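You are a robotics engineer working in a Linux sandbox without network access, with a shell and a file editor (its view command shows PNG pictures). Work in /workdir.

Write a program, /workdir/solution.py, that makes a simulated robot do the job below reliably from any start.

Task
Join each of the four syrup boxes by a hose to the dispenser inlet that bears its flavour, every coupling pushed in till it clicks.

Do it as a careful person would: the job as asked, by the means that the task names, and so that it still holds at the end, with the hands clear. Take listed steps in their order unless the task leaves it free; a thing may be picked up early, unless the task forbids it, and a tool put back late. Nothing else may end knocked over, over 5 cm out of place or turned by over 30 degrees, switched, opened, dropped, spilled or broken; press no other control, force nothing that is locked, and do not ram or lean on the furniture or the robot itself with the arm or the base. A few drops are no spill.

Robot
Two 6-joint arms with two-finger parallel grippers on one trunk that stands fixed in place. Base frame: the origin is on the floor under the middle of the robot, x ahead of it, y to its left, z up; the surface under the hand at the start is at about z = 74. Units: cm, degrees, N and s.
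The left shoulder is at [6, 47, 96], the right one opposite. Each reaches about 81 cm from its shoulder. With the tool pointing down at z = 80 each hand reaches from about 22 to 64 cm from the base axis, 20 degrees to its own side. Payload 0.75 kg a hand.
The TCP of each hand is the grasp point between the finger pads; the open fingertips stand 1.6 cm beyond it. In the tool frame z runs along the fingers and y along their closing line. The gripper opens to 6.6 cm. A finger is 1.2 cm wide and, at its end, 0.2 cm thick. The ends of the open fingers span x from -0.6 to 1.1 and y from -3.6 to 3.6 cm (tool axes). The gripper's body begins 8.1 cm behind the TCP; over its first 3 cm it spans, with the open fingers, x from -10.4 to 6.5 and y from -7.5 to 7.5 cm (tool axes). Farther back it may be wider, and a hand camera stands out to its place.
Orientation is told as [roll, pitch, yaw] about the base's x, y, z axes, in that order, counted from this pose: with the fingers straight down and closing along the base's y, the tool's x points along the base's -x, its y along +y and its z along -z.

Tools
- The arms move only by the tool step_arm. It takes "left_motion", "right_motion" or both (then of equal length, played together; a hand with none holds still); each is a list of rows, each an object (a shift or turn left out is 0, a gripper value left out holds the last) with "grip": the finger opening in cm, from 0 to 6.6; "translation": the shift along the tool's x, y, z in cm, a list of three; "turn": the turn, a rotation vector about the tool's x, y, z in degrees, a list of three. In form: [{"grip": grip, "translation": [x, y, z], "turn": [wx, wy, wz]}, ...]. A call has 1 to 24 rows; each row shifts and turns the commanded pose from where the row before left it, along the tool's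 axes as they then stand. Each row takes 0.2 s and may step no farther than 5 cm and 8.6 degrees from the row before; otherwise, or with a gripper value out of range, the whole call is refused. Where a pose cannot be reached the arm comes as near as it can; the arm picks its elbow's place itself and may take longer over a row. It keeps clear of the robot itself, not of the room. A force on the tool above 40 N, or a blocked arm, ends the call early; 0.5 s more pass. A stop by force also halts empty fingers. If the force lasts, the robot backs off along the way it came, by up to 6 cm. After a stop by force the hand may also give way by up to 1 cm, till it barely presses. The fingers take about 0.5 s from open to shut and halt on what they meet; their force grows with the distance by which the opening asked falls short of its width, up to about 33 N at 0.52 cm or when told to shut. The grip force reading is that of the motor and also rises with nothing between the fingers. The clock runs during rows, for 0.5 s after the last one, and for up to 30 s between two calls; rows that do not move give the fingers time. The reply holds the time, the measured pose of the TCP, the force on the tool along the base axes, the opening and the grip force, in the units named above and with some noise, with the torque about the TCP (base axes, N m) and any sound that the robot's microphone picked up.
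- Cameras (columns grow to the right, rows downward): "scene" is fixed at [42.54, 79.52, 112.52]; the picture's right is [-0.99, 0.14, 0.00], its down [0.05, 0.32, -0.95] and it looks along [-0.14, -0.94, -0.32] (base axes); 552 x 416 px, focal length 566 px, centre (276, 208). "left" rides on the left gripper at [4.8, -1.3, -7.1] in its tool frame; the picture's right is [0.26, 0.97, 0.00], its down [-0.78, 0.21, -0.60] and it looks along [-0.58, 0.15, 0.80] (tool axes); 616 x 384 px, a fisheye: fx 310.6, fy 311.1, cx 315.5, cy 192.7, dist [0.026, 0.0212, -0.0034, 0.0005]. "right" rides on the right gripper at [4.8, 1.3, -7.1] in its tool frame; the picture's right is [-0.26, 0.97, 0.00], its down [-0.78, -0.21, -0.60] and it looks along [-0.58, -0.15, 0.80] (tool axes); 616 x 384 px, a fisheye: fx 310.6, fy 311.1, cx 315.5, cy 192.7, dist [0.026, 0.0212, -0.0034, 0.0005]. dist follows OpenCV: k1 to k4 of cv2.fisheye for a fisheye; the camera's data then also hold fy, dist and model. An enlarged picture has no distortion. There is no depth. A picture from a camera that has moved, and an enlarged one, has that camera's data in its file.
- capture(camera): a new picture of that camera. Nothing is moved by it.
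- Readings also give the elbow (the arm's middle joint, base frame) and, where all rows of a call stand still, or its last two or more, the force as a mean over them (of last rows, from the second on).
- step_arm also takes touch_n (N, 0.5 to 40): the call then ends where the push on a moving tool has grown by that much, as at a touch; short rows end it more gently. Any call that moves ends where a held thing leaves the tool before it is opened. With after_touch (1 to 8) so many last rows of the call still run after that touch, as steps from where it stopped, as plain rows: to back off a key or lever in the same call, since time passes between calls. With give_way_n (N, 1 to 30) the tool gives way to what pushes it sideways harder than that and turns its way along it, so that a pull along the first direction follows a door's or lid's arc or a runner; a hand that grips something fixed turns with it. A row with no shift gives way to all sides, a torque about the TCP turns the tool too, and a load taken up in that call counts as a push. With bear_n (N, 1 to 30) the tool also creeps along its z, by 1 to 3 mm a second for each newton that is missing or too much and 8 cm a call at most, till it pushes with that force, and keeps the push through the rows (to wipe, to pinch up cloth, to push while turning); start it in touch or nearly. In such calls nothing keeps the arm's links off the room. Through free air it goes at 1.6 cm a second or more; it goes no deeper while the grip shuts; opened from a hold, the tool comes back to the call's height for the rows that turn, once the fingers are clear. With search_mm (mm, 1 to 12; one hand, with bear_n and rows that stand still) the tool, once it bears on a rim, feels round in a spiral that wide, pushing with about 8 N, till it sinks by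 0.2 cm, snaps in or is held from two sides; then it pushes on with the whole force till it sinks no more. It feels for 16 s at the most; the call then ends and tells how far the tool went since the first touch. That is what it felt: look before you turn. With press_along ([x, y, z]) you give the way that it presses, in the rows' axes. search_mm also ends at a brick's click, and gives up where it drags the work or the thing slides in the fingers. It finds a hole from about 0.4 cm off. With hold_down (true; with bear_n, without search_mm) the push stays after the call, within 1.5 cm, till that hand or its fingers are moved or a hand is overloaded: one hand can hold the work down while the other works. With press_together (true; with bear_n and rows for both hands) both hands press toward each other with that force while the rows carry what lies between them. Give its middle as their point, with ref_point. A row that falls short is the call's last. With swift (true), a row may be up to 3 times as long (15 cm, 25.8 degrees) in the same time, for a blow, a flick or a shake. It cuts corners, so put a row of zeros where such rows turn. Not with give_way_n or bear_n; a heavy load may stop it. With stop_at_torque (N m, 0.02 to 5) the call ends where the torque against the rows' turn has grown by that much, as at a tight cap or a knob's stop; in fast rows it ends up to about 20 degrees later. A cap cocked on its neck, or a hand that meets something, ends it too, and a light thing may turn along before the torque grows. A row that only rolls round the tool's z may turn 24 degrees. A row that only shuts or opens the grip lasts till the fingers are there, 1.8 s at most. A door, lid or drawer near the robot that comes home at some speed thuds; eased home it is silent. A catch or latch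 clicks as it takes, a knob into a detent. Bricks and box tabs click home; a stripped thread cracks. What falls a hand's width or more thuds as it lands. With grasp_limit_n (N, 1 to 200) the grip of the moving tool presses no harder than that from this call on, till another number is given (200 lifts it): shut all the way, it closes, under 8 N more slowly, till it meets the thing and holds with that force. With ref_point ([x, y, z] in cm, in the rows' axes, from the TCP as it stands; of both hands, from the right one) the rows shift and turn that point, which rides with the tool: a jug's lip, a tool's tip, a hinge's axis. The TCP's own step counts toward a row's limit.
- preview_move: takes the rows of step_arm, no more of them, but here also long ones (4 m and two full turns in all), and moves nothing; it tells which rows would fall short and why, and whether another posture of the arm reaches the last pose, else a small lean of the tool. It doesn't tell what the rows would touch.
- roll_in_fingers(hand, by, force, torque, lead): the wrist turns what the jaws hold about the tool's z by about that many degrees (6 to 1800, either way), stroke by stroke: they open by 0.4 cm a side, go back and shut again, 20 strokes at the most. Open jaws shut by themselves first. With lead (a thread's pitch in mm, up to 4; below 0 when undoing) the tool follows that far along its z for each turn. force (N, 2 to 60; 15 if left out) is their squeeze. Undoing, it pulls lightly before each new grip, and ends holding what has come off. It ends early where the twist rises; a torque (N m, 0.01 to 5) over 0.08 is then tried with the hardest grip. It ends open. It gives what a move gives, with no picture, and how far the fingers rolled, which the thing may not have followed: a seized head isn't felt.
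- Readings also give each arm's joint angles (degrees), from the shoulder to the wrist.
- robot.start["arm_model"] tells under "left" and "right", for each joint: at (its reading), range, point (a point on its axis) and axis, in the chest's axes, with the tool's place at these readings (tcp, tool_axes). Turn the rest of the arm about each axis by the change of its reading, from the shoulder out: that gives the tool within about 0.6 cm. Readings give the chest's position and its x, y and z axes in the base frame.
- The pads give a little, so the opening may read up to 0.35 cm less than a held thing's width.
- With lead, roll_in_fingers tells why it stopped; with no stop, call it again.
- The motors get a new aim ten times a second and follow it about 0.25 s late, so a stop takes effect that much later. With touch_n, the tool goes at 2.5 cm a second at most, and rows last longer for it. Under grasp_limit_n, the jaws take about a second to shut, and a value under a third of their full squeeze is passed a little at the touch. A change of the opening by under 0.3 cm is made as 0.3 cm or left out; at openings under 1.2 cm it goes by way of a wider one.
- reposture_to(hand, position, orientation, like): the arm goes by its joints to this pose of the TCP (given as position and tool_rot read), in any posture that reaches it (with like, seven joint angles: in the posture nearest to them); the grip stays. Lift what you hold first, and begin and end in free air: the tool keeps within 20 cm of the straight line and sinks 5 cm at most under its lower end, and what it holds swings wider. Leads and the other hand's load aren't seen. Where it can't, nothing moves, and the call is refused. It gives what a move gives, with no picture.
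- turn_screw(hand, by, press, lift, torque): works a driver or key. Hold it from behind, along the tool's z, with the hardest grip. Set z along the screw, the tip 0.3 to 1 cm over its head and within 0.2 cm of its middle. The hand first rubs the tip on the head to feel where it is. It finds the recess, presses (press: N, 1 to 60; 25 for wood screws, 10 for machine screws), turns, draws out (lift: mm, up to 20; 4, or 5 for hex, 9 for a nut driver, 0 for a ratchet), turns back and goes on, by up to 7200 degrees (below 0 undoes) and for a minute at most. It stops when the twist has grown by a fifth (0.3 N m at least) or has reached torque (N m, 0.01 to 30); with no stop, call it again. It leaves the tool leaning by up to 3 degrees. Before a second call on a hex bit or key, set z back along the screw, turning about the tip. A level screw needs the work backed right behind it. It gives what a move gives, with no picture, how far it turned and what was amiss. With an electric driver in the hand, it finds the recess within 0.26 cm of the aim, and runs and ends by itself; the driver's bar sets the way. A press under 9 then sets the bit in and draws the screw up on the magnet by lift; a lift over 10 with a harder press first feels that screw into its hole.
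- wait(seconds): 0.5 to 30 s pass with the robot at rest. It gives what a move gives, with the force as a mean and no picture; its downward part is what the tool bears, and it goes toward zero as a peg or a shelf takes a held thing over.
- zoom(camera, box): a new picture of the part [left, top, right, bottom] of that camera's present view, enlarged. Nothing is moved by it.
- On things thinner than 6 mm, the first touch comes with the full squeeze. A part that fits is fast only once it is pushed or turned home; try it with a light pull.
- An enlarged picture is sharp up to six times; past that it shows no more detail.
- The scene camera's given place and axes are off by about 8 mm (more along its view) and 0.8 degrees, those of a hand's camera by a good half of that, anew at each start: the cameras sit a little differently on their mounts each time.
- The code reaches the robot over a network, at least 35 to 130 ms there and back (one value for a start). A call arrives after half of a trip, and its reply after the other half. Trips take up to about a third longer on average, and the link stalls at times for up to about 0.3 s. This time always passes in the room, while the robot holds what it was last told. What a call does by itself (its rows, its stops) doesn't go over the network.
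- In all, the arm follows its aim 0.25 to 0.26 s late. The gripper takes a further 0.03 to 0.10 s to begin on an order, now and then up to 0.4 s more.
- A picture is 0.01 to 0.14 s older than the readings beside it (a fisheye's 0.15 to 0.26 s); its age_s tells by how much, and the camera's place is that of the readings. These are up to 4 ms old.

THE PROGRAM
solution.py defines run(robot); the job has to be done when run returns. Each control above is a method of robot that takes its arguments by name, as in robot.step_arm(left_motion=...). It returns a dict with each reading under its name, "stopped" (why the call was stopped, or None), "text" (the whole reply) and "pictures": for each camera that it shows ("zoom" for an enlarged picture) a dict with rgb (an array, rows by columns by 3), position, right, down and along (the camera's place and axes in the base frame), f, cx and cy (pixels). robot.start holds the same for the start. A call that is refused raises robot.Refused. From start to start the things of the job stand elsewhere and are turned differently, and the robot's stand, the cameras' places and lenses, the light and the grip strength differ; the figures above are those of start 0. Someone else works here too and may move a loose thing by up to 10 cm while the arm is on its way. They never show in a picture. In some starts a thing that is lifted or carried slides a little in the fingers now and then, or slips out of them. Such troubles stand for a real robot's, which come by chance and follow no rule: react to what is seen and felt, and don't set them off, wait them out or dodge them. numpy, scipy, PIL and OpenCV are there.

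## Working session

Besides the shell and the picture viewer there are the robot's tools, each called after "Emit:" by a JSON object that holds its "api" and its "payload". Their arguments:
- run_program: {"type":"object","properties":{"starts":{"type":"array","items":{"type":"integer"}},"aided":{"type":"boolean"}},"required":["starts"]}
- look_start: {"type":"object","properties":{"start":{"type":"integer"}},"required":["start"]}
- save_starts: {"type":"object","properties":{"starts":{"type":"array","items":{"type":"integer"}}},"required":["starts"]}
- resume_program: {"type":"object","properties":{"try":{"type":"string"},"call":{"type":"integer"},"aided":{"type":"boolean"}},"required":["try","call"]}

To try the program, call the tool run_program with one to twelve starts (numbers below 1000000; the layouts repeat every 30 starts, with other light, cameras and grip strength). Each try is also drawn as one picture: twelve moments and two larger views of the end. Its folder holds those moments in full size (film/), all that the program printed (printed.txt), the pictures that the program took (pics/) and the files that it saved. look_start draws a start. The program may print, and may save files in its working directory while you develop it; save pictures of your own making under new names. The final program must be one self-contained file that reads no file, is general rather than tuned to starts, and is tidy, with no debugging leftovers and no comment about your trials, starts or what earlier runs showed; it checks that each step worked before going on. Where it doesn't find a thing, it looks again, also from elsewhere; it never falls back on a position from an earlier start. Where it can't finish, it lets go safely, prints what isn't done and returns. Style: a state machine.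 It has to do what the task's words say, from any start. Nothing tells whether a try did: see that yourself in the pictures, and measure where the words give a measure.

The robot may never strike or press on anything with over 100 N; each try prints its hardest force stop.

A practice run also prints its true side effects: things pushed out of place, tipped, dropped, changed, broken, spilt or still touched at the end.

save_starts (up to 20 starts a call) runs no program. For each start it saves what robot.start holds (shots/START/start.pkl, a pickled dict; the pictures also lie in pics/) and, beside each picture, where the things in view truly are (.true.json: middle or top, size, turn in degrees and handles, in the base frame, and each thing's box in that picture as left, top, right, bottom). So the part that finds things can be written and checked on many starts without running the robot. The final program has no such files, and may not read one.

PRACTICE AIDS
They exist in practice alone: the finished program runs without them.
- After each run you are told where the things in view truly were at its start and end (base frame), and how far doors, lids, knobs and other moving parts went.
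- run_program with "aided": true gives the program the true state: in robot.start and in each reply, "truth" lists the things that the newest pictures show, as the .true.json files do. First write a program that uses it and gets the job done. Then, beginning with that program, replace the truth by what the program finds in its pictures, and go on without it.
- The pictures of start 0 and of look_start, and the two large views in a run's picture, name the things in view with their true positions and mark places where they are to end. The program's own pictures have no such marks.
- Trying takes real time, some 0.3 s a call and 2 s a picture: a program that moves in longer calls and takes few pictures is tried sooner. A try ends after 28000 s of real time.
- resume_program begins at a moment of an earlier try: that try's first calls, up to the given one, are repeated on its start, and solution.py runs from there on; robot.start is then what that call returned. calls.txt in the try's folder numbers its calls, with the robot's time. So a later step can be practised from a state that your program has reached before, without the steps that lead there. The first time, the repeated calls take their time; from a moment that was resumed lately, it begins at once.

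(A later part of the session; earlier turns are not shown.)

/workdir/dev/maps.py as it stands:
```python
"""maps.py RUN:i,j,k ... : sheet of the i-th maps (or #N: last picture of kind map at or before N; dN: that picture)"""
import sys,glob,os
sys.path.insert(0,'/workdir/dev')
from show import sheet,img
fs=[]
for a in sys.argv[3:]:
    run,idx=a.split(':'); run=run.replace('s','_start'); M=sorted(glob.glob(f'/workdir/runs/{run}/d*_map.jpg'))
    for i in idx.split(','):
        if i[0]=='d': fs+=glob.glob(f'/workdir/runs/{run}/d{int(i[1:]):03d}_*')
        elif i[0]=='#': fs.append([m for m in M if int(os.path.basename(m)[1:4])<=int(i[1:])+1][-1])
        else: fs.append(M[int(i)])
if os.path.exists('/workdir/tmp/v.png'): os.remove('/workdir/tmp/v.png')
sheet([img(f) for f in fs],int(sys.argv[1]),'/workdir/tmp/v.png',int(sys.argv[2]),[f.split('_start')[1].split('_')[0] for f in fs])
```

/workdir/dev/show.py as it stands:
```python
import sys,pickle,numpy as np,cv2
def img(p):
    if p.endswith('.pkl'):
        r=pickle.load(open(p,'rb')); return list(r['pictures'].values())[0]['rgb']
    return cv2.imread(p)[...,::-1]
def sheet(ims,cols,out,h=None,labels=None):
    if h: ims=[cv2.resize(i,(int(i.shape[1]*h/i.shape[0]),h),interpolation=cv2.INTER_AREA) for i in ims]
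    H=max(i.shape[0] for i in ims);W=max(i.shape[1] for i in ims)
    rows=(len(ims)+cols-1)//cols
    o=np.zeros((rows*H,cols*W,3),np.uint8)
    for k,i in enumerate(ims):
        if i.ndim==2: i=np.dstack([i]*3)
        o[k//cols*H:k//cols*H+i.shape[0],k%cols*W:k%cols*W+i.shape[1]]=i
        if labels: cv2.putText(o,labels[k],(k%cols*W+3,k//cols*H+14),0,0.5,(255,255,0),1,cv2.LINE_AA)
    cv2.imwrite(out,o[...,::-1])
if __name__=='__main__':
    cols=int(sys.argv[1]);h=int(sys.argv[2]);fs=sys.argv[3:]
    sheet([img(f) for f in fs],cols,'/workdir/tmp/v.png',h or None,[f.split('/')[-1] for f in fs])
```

View /workdir/tmp/v.png

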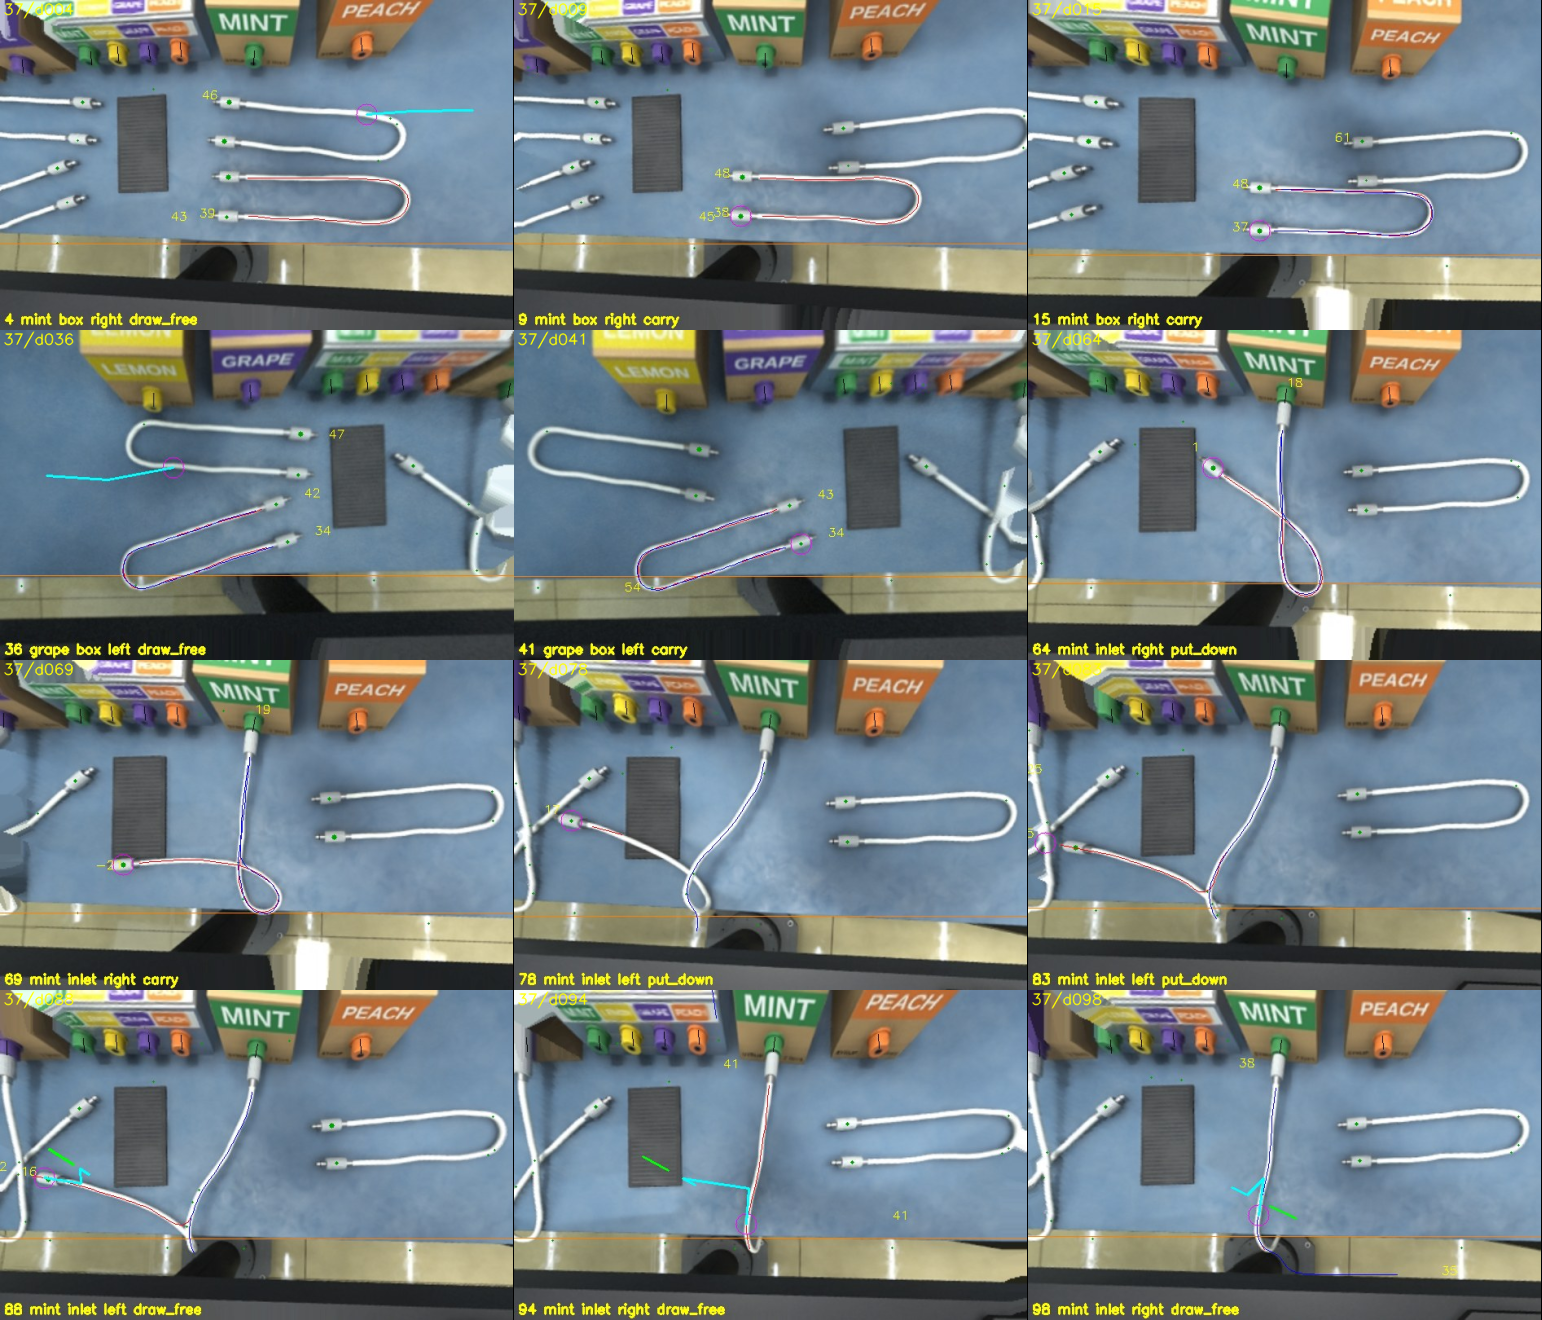

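```bash
cd /workdir; export OMP_NUM_THREADS=1 OPENBLAS_NUM_THREADS=1; awk '/#6[2-9]$|#7[0-9]$|#8[0-9]$|#9[0-2]$/' runs/047_start37/log.txt | cut -c1-200; cat dev/parts/f_hand*
```

```text
  socket L([49.62 17.97 78.65] [1.   0.01 0.03]) 0.89 tip 0.92 0.02 [-0.17  0.51] #62
   stroke 12 8 1.13 0.07 [-13.7   1.9  -1.3] 0 #62
   stroke 12 -8 1.26 0.17 [-6.9 -5.6 -2.2] 0 #62
   stroke 12 8 1.50 0.10 [-13.7   3.1  -0.2] 0 #62
   stroke 12 -8 1.65 0.17 [-6.2 -5.9 -3.3] 1 #62
PLUGGED ('grape', 'box') #62
[338] release #62
[341] look #62
  survey s063 #63
[353] choose #63
  ends 0.8@[41.51 -6.13] 17.9@[ 50.28 -17.76] 26.9@[ -9.35 -20.49] 30.4@[ 40.14 -16.43] #63
  target ('mint', 'inlet') {('left', 25): np.float64(0.1), ('left', 35): np.float64(0.0)} #63
  plan 0.00 right L([43.34 -3.75 74.9 ] [-0.61 -0.79  0.  ]) Grasp(place=3.3, tilt=25, roll=0, opening=3.4, backward=False, on_hose=False, deeper=0) put_down  #63
  judge  #63
[353] go_to_coupling #64
  above 0 0 [-0.  -2.4  0. ] 0.87 #64
  lying [-0.69  1.01 -0.77] [-0.58 -0.81  0.04] 0.89 #66
[363] pick #66
  lying [0.12 0.06 0.12] [-0.58 -0.81  0.04] 0.88 #67
   down [0.25 0.02 2.25] [-4.5 -6.   1.8] #67
   down [0.27 0.27 1.96] [-2.2 -2.1  3.1] #67
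   down [0.14 0.39 1.73] [2.  0.7 2.4] #67
   down [-0.23  0.25  1.23] [-0.4  1.2  3.1] #67
   down [-0.23 -0.03  0.56] [ 1.1 -0.6  1.5] #67
   down [-0.23 -0.02  0.19] [-1.9 -1.3  2.9] #67
  opening 1.64 #67
[377] put_down #67
  rest 1.64 L([31.19  4.83 74.9 ] [-0.35 -0.94  0.  ]) 0 #67
  laid [-0.17 -0.21  0.05] #67
[382] release #67
[386] look #67
  survey s068 #68
[396] choose #68
  ends -21.3@[29.54  2.39] 19.0@[ 49.89 -18.75] 28.2@[ -9.71 -20.85] 47.7@[ 20.05 -47.71] #68
  target ('mint', 'inlet') {('left', 25): np.float64(0.2), ('left', 35): np.float64(0.0), ('right', 35): np.float64(2.3)} #68
  plan 0.00 right L([29.15  5.37 74.9 ] [ 0.13 -0.99  0.  ]) Grasp(place=3.3, tilt=35, roll=0, opening=3.4, backward=False, on_hose=False, deeper=0) carry  #68
  judge  #68
[396] go_to_coupling #69
  above 0 0 [ 0.6 -2.   0. ] 0.80 #69
  lying [-1.47  1.71  0.21] [ 0.13 -0.99 -0.01] 0.93 #71
[408] pick #71
  lying [ 0.08  0.04 -0.1 ] [ 0.13 -0.99 -0.  ] 0.92 #72
   down [-0.03  0.02  2.04] [-4.5 -7.7  2.4] #72
   down [-0.25  0.11  1.67] [-2.3 -4.2  3.6] #72
   down [-0.29  0.05  1.04] [-3.3 -5.3  1.7] #72
   down [-0.05  0.11  0.54] [-4.1 -5.1  3.3] #72
   down [0.12 0.01 0.15] [-3.4 -5.3  4.5] #72
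  opening 1.66 #72
[419] carry #72
  fit L([52.93  6.09 77.55] [ 1.   -0.06 -0.  ]) 0.81 #73
  spot [2.45 0.26 0.  ] L([52.93  6.09 77.55] [ 1.   -0.06 -0.  ]) #73
  held L([-2.04  0.03  2.77] [ 0.82 -0.01 -0.57]) 0.83 #75
  guess [ 3.12  1.03 -0.65] #75
  roll None place 3.26 tilt 35.05 #75
SETBACK carry the coupling cannot be plugged in as it lies in the fingers #75
[432] put_down #75
  rest 0.74 L([37.86 15.78 74.9 ] [-0.5  -0.87  0.  ]) 0 #75
  laid [ 0.04 -0.01  0.17] #75
[443] release #75
[446] look #75
  survey s076 #76
[457] choose #76
  ends 32.8@[38.23 12.96] 33.6@[38.82 19.85] 35.8@[ -3.79 -12.4 ] 39.4@[34.7  20.28] #76
  target ('mint', 'inlet') {('left', 25): np.float64(0.3), ('left', 35): np.float64(0.1)} #76
SETBACK choose it is not clear which coupling ends the hose #76
[457] release #76
[462] look #76
  survey s077 #77
[471] choose #77
  ends 17.1@[38.38 12.92] 18.8@[-5.11 -7.76] 26.2@[42.74 21.64] 28.0@[26.45 19.01] #77
  target ('mint', 'inlet') {('left', 25): np.float64(0.4), ('left', 35): np.float64(0.1)} #77
  plan 0.00 left L([39.16 15.82 74.9 ] [-0.26 -0.97  0.  ]) Grasp(place=3.3, tilt=25, roll=0, opening=3.4, backward=False, on_hose=False, deeper=0) put_down doubtful #77
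  judge  #77
[477] go_to_coupling #78
  above 0 0 [-1.  -1.2  0. ] 0.62 #78
  lying [-1.38  0.24 -0.13] [-0.19 -0.98  0.02] 0.81 #80
[487] pick #80
  lying [-0.15  0.11  0.04] [-0.2  -0.98  0.03] 0.79 #81
   down [0.06 0.06 2.47] [ 5.  -7.5 -3.2] #81
   down [ 0.12 -0.03  2.25] [-0.1 -1.9 -0.8] #81
   down [0.14 0.   2.26] [-0.8 -0.2  0.1] #81
   down [0.02 0.04 2.  ] [-2.8  2.5  1.3] #81
   down [-0.08  0.23  1.29] [-3.9  6.3  2.4] #81
   down [0.14 0.02 0.72] [ 1.6 -1.8  2.1] #81
   down [ 0.14 -0.03  0.58] [ 1.3 -1.2  2.5] #81
   down [-0.05  0.23  0.02] [-3.4  6.   1.7] #81
  opening 1.66 #81
[502] put_down #81
  rest 0.95 L([32.71 17.28 74.9 ] [-0.39 -0.92  0.  ]) 0 #81
  laid [-0.05  0.27  0.07] #81
[507] release #81
[511] look #81
  survey s082 #82
[526] choose #82
  ends 14.7@[32.6  19.09] 15.1@[-8.28 -9.01] 25.5@[39.85 20.44] 31.7@[45.02 21.78] #82
  target ('mint', 'inlet') {('left', 25): np.float64(0.2), ('left', 35): np.float64(0.0), ('right', 25): np.float64(2.4), ('right', 35): np.float64(3.6)} #82
  plan 0.00 left L([33.14 22.04 74.9 ] [-0.18 -0.98 -0.  ]) Grasp(place=2.2, tilt=25, roll=0, opening=3.4, backward=False, on_hose=False, deeper=0) put_down doubtful #82
  judge  #82
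[533] go_to_coupling #83
  above 0 0 [ 0.8 -0.6  0. ] 0.51 #83
  lying [-0.22  0.89 -2.54] [-0.31 -0.93  0.18] 0.33 #85
  lying [ 1.39 -0.07  3.24] [ 0.05 -0.88 -0.47] 0.39 #86
SETBACK go_to_coupling the coupling does not lie open where it was #86
[543] release #86
[553] look #86
  survey s087 #87
[570] choose #87
  ends 12.5@[32.62 19.31] 14.4@[-8.51 -9.61] 16.1@[31.82 14.31] 36.3@[23.91 -8.35] #87
  target ('mint', 'inlet') {('left', 25): np.float64(0.2), ('left', 35): np.float64(0.0), ('right', 25): np.float64(3.1), ('right', 35): np.float64(4.1)} #87
  plan 0.00 left L([32.42 17.92 74.9 ] [-0.14 -0.99  0.  ]) Grasp(place=3.1, tilt=0, roll=0, opening=3, backward=False, on_hose=True, deeper=0) draw_free  #87
  judge  #87
[579] go_to_coupling #88
  above 0 0 [ 0.6 -0.   0. ] 0.71 #88
  stretch [-0.79  0.11  0.  ] 0.85 #89
[588] pick #90
  stretch [-0.04  0.01  0.  ] 0.81 #90
   down [-0.12 -0.24  2.47] [ 0.2 -0.2  2.5] #91
   down [-0.14 -0.02  1.86] [-0.8  0.4  2.7] #91
   down [-0.28  0.06  1.27] [-1.8  1.3  2.8] #91
   down [-0.06 -0.02  0.68] [-1.8  1.2  2.5] #91
   down [-0.03  0.06  0.13] [-3.3  2.5  4.2] #91
   down [-0.    0.06  0.12] [-6.   6.2  9.8] #91
  opening 1.72 #91
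SETBACK pick the fingers do not hold what they should #91
[598] release #91
[602] look #91
  survey s092 #92
[617] choose #92
  ends 14.9@[-10.84 -16.4 ] 36.8@[ 53.82 -10.82] 39.8@[37.44 16.32] 39.9@[ 54.21 -14.19] #92
  target ('mint', 'inlet') {('left', 25): np.float64(0.2), ('left', 35): np.float64(0.0), ('right', 25): np.float64(2.8), ('right', 35): np.float64(3.9)} #92
SETBACK choose no coupling can be grasped #92
[617] release #92
[621] look #92

# ------------------------------------------------------------------ handling a coupling

def hover(arm, goal, **options):
    """Goes to a pose by way of the height at which the hand clears the boxes."""
    above = goal.raised_to(CARRY_HEIGHT + 2)
    arm.follow(arm.route(arm.aim, above if arm.reaches(above) else goal) + [goal], **options)


def look_from_above(arm, survey, coupling, grasp):
    """How far off the survey this arm finds a coupling, when it looks from just above it."""
    middle, forward = coupling.at(COUPLING.middle), coupling.axis if grasp.backward else -coupling.axis
    for tilt, roll in sorted(itertools.product((0, 12, 25, 35), (0, 12, -12, 24, -24)), key=np.linalg.norm):
        axes = hand_axes(forward, tilt, roll)
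        pose = Pose(middle - axes @ (arm.camera + [-8, 0, 22]), axes).raised_to(CARRY_HEIGHT + 1)
        if arm.reaches(pose, spare=1) and survey.obstacles.hand_clearance(pose, 6.6) > 2.5:
            break
    else:
        pose = backed_off(grasp.pose(coupling), 5).raised_to(CARRY_HEIGHT)
    hover(arm, pose, grip=6.6)
    area = HoseMap([arm.picture()], middle - 10, middle + 10)
    offset, likeness = area.offset_from(survey.map, middle)
    note('  above', tilt, roll, offset, likeness)
    keep('above', area, coupling, offset)
    if likeness < 0.4:
        raise Setback('the hoses no longer lie as they did')
    return offset


class Covered(Setback):
    """A close look does not show a coupling in the open."""


def see_coupling(arm, guess, roughly):
    """A lying coupling, from a close look at where it is guessed to be, `roughly` or by an earlier look."""
    middle, level = guess.at(COUPLING.middle), unit(guess.axis * LEVEL)
    picture = arm.close_up(arm.picture(), middle, 5 if roughly else 4)
    picture.heighten_colours()
    flat, steep = (axes_near(level, (-12, -6, 0, 6, 12), pitches) for pitches in [(-12, -6, 0, 5, 10, 15), (-18, -8, 0, 12, 20, 28)])
    for sideways, deep, axes in [(1.8, 1.5, flat), (2.8, 2, steep)] if roughly else [(0.6, 0.5, [guess.axis]), (0.8, 1.5, flat)]:
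        found, share = locate(picture, COUPLING, guess, shifts_in_view(picture, middle, sideways, deep), axes)
        note('  lying', found.origin - guess.origin, found.axis, share)
        if share > 0.62 and found.at(COUPLING.middle)[2] < middle[2] + 2.3:
            return found
    raise Covered('the coupling does not lie open where it was')


def see_stretch(arm, guess, roughly):
    """Likewise a stretch of hose."""
    middle, left = guess.at(COUPLING.middle), axes_along(guess.axis)[1]
    area = HoseMap([arm.picture()], middle - 8, middle + 8)
    options = [lying(middle + aside * left, axis) for axis in axes_near(guess.axis, range(-12, 13, 4))
               for aside in np.linspace(-1, 1, 41) * (2 if roughly else 0.8)]
    found = max(options, key=lambda stretch: area.share(area.white, stretch) - 0.1 * distance(stretch, guess))
    note('  stretch', found.at(3.1) - middle, area.share(area.white, found))
    keep('above', area, found, 0)
    if area.share(area.white, found) < 0.5:
        raise Setback('the hose does not lie where it was')
    return found


def approach(arm, survey, coupling, grasp):
    """Brings the open fingers over a surveyed coupling; returns that as the hand finds it."""
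    coupling = coupling.shifted(look_from_above(arm, survey, coupling, grasp))
    hover(arm, backed_off(grasp.pose(coupling), 5.5), grip=4.2)
    return (see_stretch if grasp.on_hose else see_coupling)(arm, coupling, roughly=True)


def descend(arm, goal, upward, lowest):
    """Lowers the fingers in short steps until they touch something or are down; returns their height above the goal."""
    for _ in range(20):
        height = (arm.pose.position - goal.position) @ upward
        note('   down', arm.pose.position - goal.position, arm.force)
        if arm.force @ upward > 7:
            arm.follow([arm.aim.shifted(0.25 * upward)])
            break
        if height < lowest + 0.2:
            break
        arm.correct(goal.shifted(max(lowest, height - (0.55 if height > 0.6 else 0.25)) * upward))
    return height


def take(arm, coupling, grasp):
    """Grips a lying coupling from just above it; returns how it lies in the tool's axes."""
    arm.correct(backed_off(grasp.pose(coupling), 3.2))
    coupling = (see_stretch if grasp.on_hose else see_coupling)(arm, coupling, roughly=False)
    goal, upward = grasp.pose(coupling), grasp.upward(coupling)
    arm.correct(goal.shifted(2.4 * upward), grip=grasp.opening)
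    # A hose is so thin that the fingertips have to touch the table.
    if descend(arm, goal, upward, -1.2 if grasp.on_hose else 0) > 0.75:
        raise Setback('a finger has come down on something')
    arm.grip(0, grasp_limit_n=15 if grasp.on_hose else 200)
    if 1.3 < arm.opening < 1.6 and not grasp.on_hose:
        # Only the ends of the fingers hold the coupling, above its widest part.
        arm.grip(2.3)
        arm.follow([arm.aim.shifted(-0.6 * upward)])
        arm.grip(0)
    note('  opening', arm.opening)
    check_grip(arm, grasp)
    return coupling.to_tool(arm.pose)


def lift(arm, held, grasp):
    lifted = arm.aim.shifted(2 * UP)
    back = 2 * held.to_base(arm.pose).axis + UP
    arm.follow([lifted, lifted.shifted(back), backed_off(lifted, 5).raised_to(CARRY_HEIGHT)], step=2.5)
    check_grip(arm, grasp)


def pull(arm, tug):
    """Draws a gently gripped hose along, step by step. A hose that comes taut pries at the fingers; then the hand goes back."""
    offset = arm.aim.position - tug.grasp.pose(tug.stretch).position
    arm.follow([arm.aim.shifted(UP)], grasp_limit_n=GENTLE)
    note('  squeeze', arm.squeeze, arm.opening)
    poses, squeeze = [arm.aim], arm.squeeze
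    for pose in tug.way:
        poses += arm.route(poses[-1], pose.shifted(offset))
    steps = [poses[0]]
    for pose in poses[1:]:
        steps += divided(steps[-1], pose, 0.5)
    steps = steps[::-4][::-1]
    for count, step in enumerate(steps):
        way = unit(step.position - arm.aim.position + 1e-9)
        arm.follow([step], step=2.5)
        note('   down', arm.squeeze, arm.force @ way, arm.opening)
        if arm.squeeze > squeeze + 7 or arm.force @ way < -16:
            arm.follow(steps[count::-1][:6], step=2.5)
            raise Setback('the hose is caught')
        check_grip(arm, tug.grasp)
GENTLE = 3


def check_grip(arm, grasp):
    least, most = (0.25, 1.2) if grasp.on_hose else (1.45, 2.0)
    if not least < arm.opening < most:
        raise Setback('the fingers do not hold what they should')


def lay_down(arm, goal):
    hover(arm, goal.shifted(3 * UP), step=3)
    arm.correct(goal.shifted(1.5 * UP))
    arm.correct(goal.shifted(0.3 * UP))
    note('  laid', arm.pose.position - goal.position)


def let_go(arm):
    """Opens the fingers a little and draws them off upward."""
    arm.aim = arm.aim if np.linalg.norm(arm.aim.position - arm.pose.position) < 5 else arm.pose
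    arm.grip(np.clip(arm.opening, 3.0, 6.6), grasp_limit_n=200)
    if arm.aim.position[2] < CARRY_HEIGHT:
        clear = backed_off(arm.aim, 5)
        arm.follow([clear, clear.raised_to(CARRY_HEIGHT + 2)], step=2.5)


def see_held(arm, picture, held):
    """The coupling between the fingers, in the tool's axes; where it is not to be made out, it stays as it was `held`."""
    guess = held.to_base(arm.pose)
    coupling, share = refine(picture, COUPLING, guess)
    if share < 0.65:
        shifts = grid(np.arange(-1.4, 1.41, 0.1), np.arange(-0.4, 0.41, 0.1), np.arange(-0.9, 0.91, 0.15))
        pitched = [turn(np.radians(pitch) * arm.pose.axes[:, 1]) @ guess.axis for pitch in range(-30, 31, 5)]
        coupling, share = max((coupling, share), locate(picture, COUPLING, guess, shifts @ axes_along(guess.axis), pitched),
                              key=lambda fit: fit[1])
    coupling = coupling.to_tool(arm.pose)
    note('  held', coupling, share)
    between_fingers = abs(coupling.at(COUPLING.middle)[1]) < 0.35 and abs(coupling.axis[1]) < 0.2
    return coupling if share > LEAST_SHARE and between_fingers else held


def fingertip_view(arm, overview):
    return arm.close_up(overview, overview.eye + 10 * overview.ray((320, 175)), 3.8)


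def search_socket(arm, overview, flavour, guess):
    """The socket of this flavour near the guess, as the overview shows it, or None."""
    middle = guess.at(SOCKET.middle)
    spots = overview.point(np.reshape(colour_spots(overview, flavour, overview.pixels_per_cm(middle), 0.06), (-1, 2)), middle[2])
    for spot in sorted(spots, key=lambda spot: np.linalg.norm(spot - middle))[:2]:
        if np.linalg.norm(spot - middle) < 13:
            socket = fit_socket(arm.close_up(overview, spot, 3.5), flavour, spot, guess.axis, (-16, -8, 0, 8, 16), 2.5)
            note('  spot', spot - middle, socket)
            if socket is not None:
                return socket
    return None


def find_socket(arm, held, flavour, guess, roll):
    """Carries the coupling to above the socket and looks for it; returns the hold and the socket as seen from there."""
    axes = plugging_pose(held, guess, 0, roll).axes
    for sight in ((-4.5, -7, 20), (-4.5, 7, 20), (-10, -9, 24), (-2, 9, 24)):
        pose = Pose(guess.origin - axes @ (arm.camera + np.multiply(sight, [1, -arm.side, 1])), axes).raised_to(CARRY_HEIGHT)
        if arm.reaches(pose):
            arm.travel(pose, step=3.5)
            overview = arm.picture()
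            socket = search_socket(arm, overview, flavour, guess)
            if socket is not None:
                return see_held(arm, fingertip_view(arm, overview), held), socket
    raise Setback('the socket is not to be seen')


class Plugging:
    """Leads a held coupling into a socket by sight, and presses it home."""

    def __init__(self, arm, held, socket, flavour, roll):
        self.arm, self.held, self.socket, self.roll = arm, held, socket, roll
        self.lags, self.twist, self.inside = {}, 0, False
        front, middle = self.pose(4.5), socket.at(SOCKET.middle)
        # A finger may hide the socket.
        for aside in (1.2, 2.4, 0):
            arm.travel(front.shifted(front.axes @ [0, -aside * arm.side, 0] + 0.7 * UP), step=3)
            self.overview = arm.picture()
            self.socket = fit_socket(arm.close_up(self.overview, middle, 3.5), flavour, middle, socket.axis, range(-10, 11, 5), 1.5)
            if self.socket is not None:
                return
        raise Setback('the socket is lost from sight')

    def pose(self, gap, twist=0):
        return plugging_pose(self.held, self.socket, gap, self.roll + twist)

    def tip(self):
        """How deep the tip is in the socket, and how far off its axis."""
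        depth, *aside = axes_along(self.socket.axis) @ (self.arm.pose.to_base(self.held.origin) - self.socket.origin)
        return depth, np.linalg.norm(aside)

    def measure(self, settled):
        """Fits the coupling and, unless that hides it, the socket anew in one picture; a `settled` socket keeps its axis."""
        picture = fingertip_view(self.arm, self.overview)
        self.held = see_held(self.arm, picture, self.held)
        coupling = self.held.to_base(self.arm.pose)
        options = dict(fixed_axis=settled, covered=lambda points: COUPLING.hides(coupling, picture.eye, points))
        fit = refine(picture, SOCKET, self.socket, **options)
        if 0 < fit[1] < 0.7:
            shifts = shifts_in_view(picture, self.socket.at(SOCKET.middle), 0.8, 0.5)
            axes = axes_near(self.socket.axis, (0,) if settled else (-5, 0, 5))
            fit = max(fit, locate(picture, SOCKET, self.socket, shifts, axes, **options), key=lambda fit: fit[1])
        if fit[1] > LEAST_SHARE:
            self.socket = fit[0]
        note('  socket', *fit, 'tip', *self.tip(), np.degrees(axes_along(self.socket.axis) @ -coupling.axis)[1:])

    def rehearse(self):
        """Twists to and fro in free air, to learn how the joints lag either way."""
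        for twist in (-TWIST, TWIST, -TWIST):
            self.arm.follow([self.pose(3, twist)], step=3)
            self.lags[twist] = self.arm.lag()
        self.arm.follow([self.pose(3)], step=3)

    def line_up(self):
        for gap in (2.4, 1.7, 1.1, 0.5, 0.35, 0.25):
            self.arm.correct(self.pose(gap))
            self.measure(settled=gap < 1.5)
            if gap < 1 and self.tip()[1] < 0.1:
                return

    def enter(self):
        """Pushes straight on from before the mouth; returns whether the tip has gone in."""
        arm = self.arm
        arm.correct(self.pose(0.05))
        lag, axis = arm.lag(), self.socket.axis
        for force in (3, 6, 9, 12, 15, 18):
            pose = self.pose(-np.clip(self.tip()[0] + 0.15, 0, STEM_LENGTH))
            arm.follow([arm.pressing(pose, lag, force * axis, self.socket.origin)], step=3)
            note('   straight', force, *self.tip(), np.array(arm.reply[arm.name + '_force']))
            if self.tip()[0] > 0.7 or self.tip()[1] > 0.5:
                break
        self.measure(settled=True)
        return self.tip()[0] > 0.3 and self.tip()[1] < 0.25

    def strokes(self, forces):
        """Presses with these forces in turn while twisting to and fro, which eases the seal; yields after each stroke."""
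        arm = self.arm
        for force, twist in itertools.product(forces, (TWIST, -TWIST, TWIST, -TWIST)):
            gap = -min(self.tip()[0], STEM_LENGTH + 0.3)
            arm.follow([arm.pressing(self.pose(gap, angle), self.lags[twist], force * self.socket.axis, self.socket.origin)
                        for angle in np.linspace(self.twist, twist, 5)], step=3)
            self.twist = twist
            note('   stroke', force, twist, *self.tip(), np.array(arm.reply[arm.name + '_force']), arm.clicks)
            yield

    def ease_off(self):
        arm = self.arm
        arm.follow([arm.pressing(arm.pose, np.mean(list(self.lags.values()), 0), np.zeros(3), self.socket.origin)], step=3)

    def press_home(self):
        """Returns whether the coupling has clicked home; if not, it is out of the socket again."""
        clicks = self.arm.clicks
        self.inside = self.inside or self.enter()
        if self.inside and self.arm.clicks == clicks:
            for _ in self.strokes((12, 14, 16, 18, 20, 22, 24)):
                if self.arm.clicks > clicks or self.tip()[1] > 0.7:
                    break
        if self.arm.clicks > clicks:
            self.ease_off()
            return True
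        self.draw_out()
        return False

    def draw_out(self):
        if self.tip()[0] > 0.3 and not any(self.tip()[0] < 0 for _ in self.strokes((-6, -10, -14, -17, -20))):
            self.ease_off()
            self.inside = True
            raise Setback('the coupling neither clicks nor comes out')
        self.inside = False
        self.arm.follow([self.pose(1.5, self.twist), self.pose(3)], step=2)
        self.twist = 0

    def take_again(self):
        """Lets go of the coupling, which sticks half way in the socket, and grips it anew."""
        arm, grasp = self.arm, Grasp(tilt=np.clip(tilt_of(self.held), 25, 35), roll=self.roll, opening=2.7)
        coupling = Line(self.socket.at(0.8), -self.socket.axis)
        let_go(arm)
        hover(arm, backed_off(grasp.pose(coupling), 5.5), grip=4.2)
        self.inside = False
        coupling = see_coupling(arm, coupling, roughly=True)
        self.held, self.inside, self.twist = take(arm, coupling, grasp._replace(deeper=0.5)), True, 0
        self.socket = self.socket.shifted(self.held.to_base(arm.pose).at(0.8) - self.socket.origin)
        self.measure(settled=True)
```

```bash
cd /workdir; export OMP_NUM_THREADS=1 OPENBLAS_NUM_THREADS=1; ls -d runs/*_start2 runs/*_start32; for r in $(ls -d runs/*_start2 | tail -4); do n=$(basename $r | cut -d_ -f1); python3 dev/sum.py $n | grep -A1 "start2$" | cut -c1-400; done; python3 dev/maps.py 4 250 047s37:12,13,14,15,16,17,18,19,20,21,22,23; cat dev/parts/d_map*
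```

```text
runs/029_start2
runs/030_start2
runs/044_start2
runs/045_start2
runs/046_start2
runs/047_start32
== 030_start2
 | lb m5 L OK | li m19 L OK(15,14) | gb m4 L OK | gi m22 L shift | gi m35 L shift | gi m7 R !!pick finger has come down on something #124 || PAIRS ['grb lo', 'leb lei', 'lo lo'] #128
== 044_start2
 | gb m10 L OK | gi m12 R !!insert stopped in row 6 (right hand): held t #40 | gi m0 R shift p4.1 !!go_to_coupling coupling does not lie open wh #45 | gi m2 R TUG#46 !!pick fingers do not hold what they should #50 !!m0 choose it not clear which coupling ends hose #51 | gi m3 R TUG#52 !!pick fingers do not hold what they should #56 | gi m1 R TUG#57 ? !!draw_free fingers do not hold what they shou #
== 045_start2
 | m10 L TUG#3 | gb m10 L OK | mb m12 R OK | gi m27 R shift p3.3b | gi m48 R OK | mi m15 R OK | m3 L TUG#94 | lb m6 L OK | li m1 L p3.9 OK | m8 R TUG#140 | pb m8 R OK | pi m9 R TUG#163 | pi m41 R OK || PAIRS [] #190
== 046_start2
 | gb m2 L OK | mb m0 R TUG#22 | mb m1 R OK || PAIRS [] #50
# ------------------------------------------------------------------ a map of the hoses

def join_views(pictures):
    """Turns pictures taken from one spot so that each agrees with the one before."""
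    finder, matcher = cv2.SIFT_create(contrastThreshold=0.02), cv2.BFMatcher(crossCheck=True)
    features = [finder.detectAndCompute(picture.rgb, picture.clear.astype('u1')) for picture in pictures]
    for i in range(1, len(pictures)):
        (known_points, known), (new_points, new) = features[i - 1], features[i]
        if min(len(known_points), len(new_points)) < 10:
            continue
        pairs = np.array([(known_points[match.queryIdx].pt, new_points[match.trainIdx].pt)
                          for match in matcher.match(known, new)]) + 0.5
        wanted = unit(pictures[i - 1].point(pairs[:, 0], TABLE + 2) - pictures[i].eye)
        seen = pictures[i].ray(pairs[:, 1])
        correction, over_table = np.eye(3), wanted[:, 0] > -0.1
        for tolerance in np.radians([7, 3, 1.5, 0.7, 0.35]):
            agree = over_table & (np.linalg.norm(seen @ correction.T - wanted, axis=1) < tolerance)
            if agree.sum() >= 6:
                correction = Rotation.align_vectors(wanted[agree], seen[agree])[0].as_matrix()
        pictures[i].axes = pictures[i].axes @ correction.T


def disc(diameter):
    return cv2.getStructuringElement(cv2.MORPH_ELLIPSE, (int(diameter) | 1,) * 2)


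class Map:
    """A level plane as the pictures show it, between two corners; columns run along x and rows along y."""
    CELL = 0.2

    def __init__(self, pictures, low, high, height):
        self.low, self.height = np.array(low[:2]), height
        size = ((np.array(high[:2]) - self.low) / self.CELL).astype(int)
        self.points = self.point(np.indices(size).T + 0.5)
        total, weights = 0, 1e-9
        for picture in pictures:
            pixels = picture.project(self.points)
            weight = sample(cv2.distanceTransform(picture.clear.astype('u1'), cv2.DIST_L2, 3), pixels) ** 4
            total, weights = total + weight[..., None] * sample(picture.rgb, pixels), weights + weight
        self.clear = weights > 0.5
        nearest = ndimage.distance_transform_edt(~self.clear, return_distances=False, return_indices=True)
        self.log = np.log(total / weights[..., None] + 15).astype('f4')[tuple(nearest)]

    def point(self, cells):
        return np.concatenate([self.low + self.CELL * cells, np.full(cells[..., :1].shape, self.height)], -1)

    def value(self, image, points):
        cells = (points[..., :2] - self.low) / self.CELL
        return sample(image, cells.reshape(-1, cells.shape[-2], 2)).reshape(points.shape[:-1] + image.shape[2:])


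def front_direction(area, flavour, socket):
    """The axis of a socket, from the level edges of the coloured label above it."""
    likeness = cv2.GaussianBlur(colour_likeness(area, flavour), (0, 0), 1.5)
    dy, dx = np.gradient(likeness)
    near = (np.abs(area.points - socket - [8, 0, 0]) < [5.5, 12, 1]).all(2)
    slants = np.degrees(np.arctan(dy[near] / (dx[near] + 1e-9)))
    votes, edges = np.histogram(slants, 71, (-35.5, 35.5), weights=np.hypot(dx, dy)[near] ** 2)
    return heading(np.radians(edges[ndimage.gaussian_filter1d(votes, 2).argmax()] + 0.5))


def front_spots(area):
    """The coloured spots on a map at the sockets' height that have no other, such as a label's, in front of them."""
    spots = [(flavour, area.point(spot)) for flavour in FLAVOURS for spot in colour_spots(area, flavour, 1 / area.CELL, 0.11)]
    return [(flavour, point) for flavour, point in spots
            if not any(point[0] - other[0] > max(2, 0.6 * abs(point[1] - other[1])) for _, other in spots)]


def find_sockets(area):
    """The spouts of the boxes and the inlets that the map shows, by flavour and kind."""
    spots, sockets = front_spots(area), {}
    for flavour, point in spots:
        in_row = any(name != flavour and 3.5 < np.linalg.norm(other - point) < 7 for name, other in spots)
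        sockets.setdefault((flavour, 'inlet' if in_row else 'box'), point)
    row = sorted((point for (_, kind), point in sockets.items() if kind == 'inlet'), key=lambda point: point[1])
    if len(row) < 3:
        raise Setback('the inlets are not in sight')
    for (flavour, kind), point in sockets.items():
        axis = front_direction(area, flavour, point) if kind == 'box' else unit(np.cross(row[-1] - row[0], UP))
        sockets[flavour, kind] = Line(point - SOCKET.middle * axis, axis)
    return sockets


def track_sockets(area, known):
    """The known sockets where the map shows them, and the keys of those it does show; the others shift with the rest."""
    spots = front_spots(area)
    shifts = {key: [point - line.at(SOCKET.middle) for flavour, point in spots if flavour == key[0]] for key, line in known.items()}
    small = [shift for options in shifts.values() for shift in options if np.linalg.norm(shift) < 7]
    if len(small) < 2:
        raise Setback('the sockets are not in sight')
    common = np.median(small, 0)
    sockets, seen = {}, set()
    for key, line in known.items():
        # A box may have been moved aside; a spot that lies farther back is its label.
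        near = [shift for shift in shifts[key] if np.linalg.norm(shift - common) < (12 if key[1] == 'box' else 2.5)
                and (shift - common)[0] < 3]
        sockets[key] = line.shifted(min(near, key=lambda shift: shift[0] + 0.3 * np.linalg.norm(shift - common), default=common))
        seen.update([key] if near else [])
    return sockets, seen


class Hose(NamedTuple):
    """A way that a hose may run, in steps of 1 cm, from one coupling to the other."""
    start: Line
    path: np.ndarray
    end: Line
    cost: float

    def dearer(self, by):
        return self._replace(cost=self.cost + by)


class Front(NamedTuple):
    """The ends of the cheapest ways of one length along a hose, and which ends of the front before they go on from."""
    points: np.ndarray
    angles: np.ndarray
    costs: np.ndarray
    parents: np.ndarray


def path_through(fronts, index):
    """The way that leads to this end of the last front."""
    path = []
    for front in fronts[::-1]:
        path.append(front.points[index])
        index = front.parents[index]
    return np.array(path[::-1])


class HoseMap(Map):
    """Where the white hoses and their couplings lie."""
    ANGLES = np.radians(np.arange(0, 360, 7.5))
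    BENDS = np.radians([-30, -23, -17, -12, -7, -3, 0, 3, 7, 12, 17, 23, 30])
    BEAM = 2500

    def __init__(self, pictures, low, high):
        super().__init__(pictures, low, high, TABLE + 0.7)
        self.eye = pictures[-1].eye
        grey = cv2.GaussianBlur(self.log.min(2), (0, 0), 0.5)
        ground = cv2.morphologyEx(cv2.medianBlur(grey, 5), cv2.MORPH_CLOSE, disc(0.6 / self.CELL))
        lighter = grey - cv2.morphologyEx(ground, cv2.MORPH_OPEN, disc(4.4 / self.CELL))
        contrast = np.maximum(cv2.GaussianBlur(cv2.dilate(lighter, disc(2.6 / self.CELL)), (0, 0), 3), 0.45)
        self.white = np.clip(2 * lighter / contrast - 0.5, 0, 1) * self.clear
        xx, xy, yy = (-6 * ndimage.gaussian_filter(grey, 1.3, order=order) / contrast for order in ((0, 2), (1, 1), (2, 0)))
        self.ridges = np.dstack([(xx + yy) / 2, (yy - xx) / 2, -xy])
        self.beige = cv2.medianBlur(255 * (self.log[..., 0] - self.log[..., 2] > 0.2).astype('u1'), 25) > 0
        self.room = self.CELL * ndimage.distance_transform_edt(self.clear & (self.white < 0.6)).astype('f4')
        self.taken, self.toll = 0 * self.white, 1.5 * (1 - self.white)

    @cached_property
    def coupling_scores(self):
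        return np.array([self.coupling_score(angle) for angle in self.ANGLES])

    def mark_taken(self, paths):
        """Marks the ways of hoses that are done with, which later traces will shun."""
        for path in paths:
            cv2.polylines(self.taken, [((path[:, :2] - self.low) / self.CELL).astype('i4')], False, 1, round(1.2 / self.CELL))
        self.toll += 0.7 * self.taken

    def image_of(self, point):
        """Where a raised point shows on the map."""
        return self.eye + (point - self.eye) * (self.eye[2] - self.height) / (self.eye[2] - point[2])

    def sector(self, angles):
        return np.round(angles / self.ANGLES[1]).astype(int) % len(self.ANGLES)

    def coupling_score(self, angle):
        """For each cell, how much it looks like the middle of a coupling whose hose leaves at this angle."""
        offsets = (np.indices((55, 55)).T - 27) * self.CELL
        along, aside = offsets @ heading(angle)[:2], np.abs(offsets @ heading(angle + np.pi / 2)[:2])
        kernel = 0
        for first, last, inner, outer, weight in COUPLING_ZONES:
            zone = np.clip(np.min([along - first, last - along, aside - inner, outer - aside], 0) / self.CELL + 0.5, 0, 1)
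            kernel = kernel + weight * zone / zone.sum()
        return cv2.filter2D(self.white, -1, kernel.astype('f4')) - 0.3 - 0.4 * self.beige

    def score(self, coupling):
        """How much the map looks like this coupling."""
        sector = self.sector(np.arctan2(*coupling.axis[1::-1]))
        return self.value(self.coupling_scores[sector], coupling.at(COUPLING.middle)[None, None]).item()

    def share(self, image, stretch):
        """The mean of an image along a straight stretch of hose."""
        cells = stretch.at(COUPLING.middle) + grid(np.linspace(-2, 2, 9), [-0.3, 0, 0.3], [0]) @ axes_along(stretch.axis)
        return self.value(image, cells[None]).mean()

    def crowding(self, middles, axes):
        """How near to other hoses couplings would lie at these places."""
        bodies = middles[:, None] + np.arange(-3, 4)[:, None] * axes[:, None]
        return (2.5 - np.minimum(self.value(self.room, bodies), 2.5)).mean(1) ** 2

    def couplings(self, least):
        """The couplings with at least this score, the clearest first."""
        best = self.coupling_scores.max(0)
        peaks = [tuple(peak) for peak in np.argwhere((best > least) & (best == cv2.dilate(best, disc(2.6 / self.CELL))))]
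        return [lying(self.points[peak], heading(self.ANGLES[self.coupling_scores[(..., *peak)].argmax()]))
                for peak in sorted(peaks, key=lambda peak: -best[peak])]

    def trace(self, coupling, count):
        """A beam search along the white ridges from a coupling's rear: its front after each of so many steps of 1 cm."""
        aside, bend = grid(np.arange(-1.2, 1.3, 0.2), np.radians([-15, 0, 15])).T
        points = self.image_of(coupling.at(COUPLING_LENGTH)) + aside[:, None] * axes_along(coupling.axis)[1]
        angles, costs, fronts = np.arctan2(*coupling.axis[1::-1]) + bend, aside ** 2, []
        # A hose has straight legs and a bend in its middle.
        for stiffness in np.interp(np.abs(np.arange(count) - HOSE_LENGTH / 2), [BEND_HALF, BEND_HALF + 4], [SOFT, STIFF]):
            angles = angles[:, None] + self.BENDS
            ahead, left = np.cos(angles), np.sin(angles)
            ways = np.dstack([ahead, left, 0 * angles])
            points = points[:, None] + ways
            mean, cosine, sine = np.moveaxis(self.value(self.ridges, points), -1, 0)
            ridge = np.clip(0.5 * mean + 1.5 * (cosine * (ahead ** 2 - left ** 2) + sine * 2 * ahead * left), 0, 1)
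            toll = (self.value(self.toll, points) + self.value(self.toll, points - ways / 2)) / 2
            costs = (costs[:, None] + toll + 0.8 - ridge + stiffness * self.BENDS ** 2).ravel()
            order = np.argsort(costs)[:5 * self.BEAM]
            points, angles = points.reshape(-1, 3)[order], angles.ravel()[order]
            states = np.round(points[:, :2] / 0.3) @ [1e6, 1e3] + self.sector(angles)
            kept = np.sort(np.unique(states, return_index=True)[1])[:self.BEAM]
            points, angles, costs = points[kept], angles[kept], costs[order[kept]]
            fronts.append(Front(points, angles, costs, order[kept] // len(self.BENDS)))
        return fronts

    def follow(self, coupling, edge):
        """The likely ways of the hose that leaves this coupling; one may hang over the table's edge, one may end unseen."""
        rear = coupling.at(COUPLING_LENGTH)
        length = HOSE_LENGTH + 0.7 * (rear - self.image_of(rear)) @ coupling.axis
        fronts, arrivals, hanging, blind = self.trace(coupling, int(length) + 7), [], [], []
        for count, (points, angles, costs, _) in enumerate(fronts, 1):
            ways = np.c_[np.cos(angles), np.sin(angles), 0 * angles]
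            for i in np.flatnonzero((points[:, 0] < edge - 1.5) & (ways[:, 0] < -0.5) & (count < length))[:1]:
                hanging.append((costs[i] + HANGING, count, i, lying(points[i] - (length + 3 - count) * X, X)))
            if count > length - 7:
                middles = points + (COUPLING_LENGTH - COUPLING.middle) * ways
                columns, rows = np.clip((middles[:, :2] - self.low) / self.CELL, 0, np.array(self.white.shape[::-1]) - 1).astype(int).T
                scores = self.coupling_scores[self.sector(angles + np.pi), rows, columns]
                totals = costs + UNLIKENESS * (1 - np.maximum(scores, 0)) + 0.15 * (count - length) ** 2
                arrivals += [(totals[i], count, i, lying(middles[i], -ways[i])) for i in np.flatnonzero(scores > 0.35)[:150]]
                blind += [(totals[i], count, i, lying(middles[i], -ways[i])) for i in [totals.argmin()]]
        hoses = []
        for total, count, index, end in sorted(arrivals + sorted(hanging)[:1] + sorted(blind)[:1], key=lambda arrival: arrival[0]):
            if len(hoses) < 6 and not any(same_coupling(end, hose.end) for hose in hoses):
                hoses.append(Hose(coupling, path_through(fronts[:count], index), end, total))
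        return hoses

    def offset_from(self, earlier, point):
        """How far the surroundings of a point of an earlier map lie off on this one, and how alike they look."""
        reach = 5.6
        around = (np.indices(np.array(self.white.shape[::-1]) + 2 * round(reach / self.CELL)).T + 0.5) - reach / self.CELL
        now, fits = cv2.GaussianBlur(self.white, (0, 0), 2), []
        for angle in np.radians([-8, -4, 0, 4, 8]):
            points = point + (self.point(around) - point) @ turn(angle * UP)
            before = cv2.GaussianBlur(earlier.value(earlier.white, points), (0, 0), 2)
            likeness = np.nan_to_num(cv2.matchTemplate(before, now, cv2.TM_CCOEFF_NORMED, mask=self.clear.astype('f4')))
            offsets = reach - self.CELL * np.indices(likeness.shape[::-1]).T
            likeness -= 0.003 * (offsets ** 2).sum(2)
            fits.append((likeness.max(), *offsets.reshape(-1, 2)[likeness.argmax()]))
        likeness, *offset = max(fits)
        return np.array([*offset, 0]), likeness


def lying(middle, axis):
    return Line(np.r_[middle[:2], TABLE + 0.9] - COUPLING.middle * axis, axis)


def untraced(coupling):
    """The first stretch of a coupling's hose, taken to be straight."""
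    return Hose(coupling, coupling.at(COUPLING_LENGTH + np.arange(6, 0, -1)[:, None]), coupling, UNTRACED)


def same_coupling(a, b):
    along, aside, _ = axes_along(a.axis) @ (a.at(COUPLING.middle) - b.at(COUPLING.middle))
    return abs(along) < 3 and abs(aside) < 1.2 and a.axis @ b.axis > 0.7


HOSE_LENGTH = 54
BEND_HALF, SOFT, STIFF = 7, 4, 30
# What it costs to take for a coupling something wholly unlike one, to do without seeing one, and without a traced way.
UNLIKENESS, HANGING, UNTRACED = 14, 17, 32
# Around a coupling's middle: from, to (toward the hose), inner, outer (to either side), weight of whiteness there.
COUPLING_ZONES = [(-1.3, 1.3, -1, 0.4, 0.3), (-1.3, 1.3, 0.4, 0.8, 0.7), (-1.3, 1.3, 1.25, 1.7, -0.4),
                  (-2.9, -2.1, -1, 1.0, -0.5), (-4.4, -3.4, -1, 0.7, -0.2), (1.9, 3.2, 0.6, 1.0, -0.6), (3, 5, -1, 0.3, 0.3)]
```

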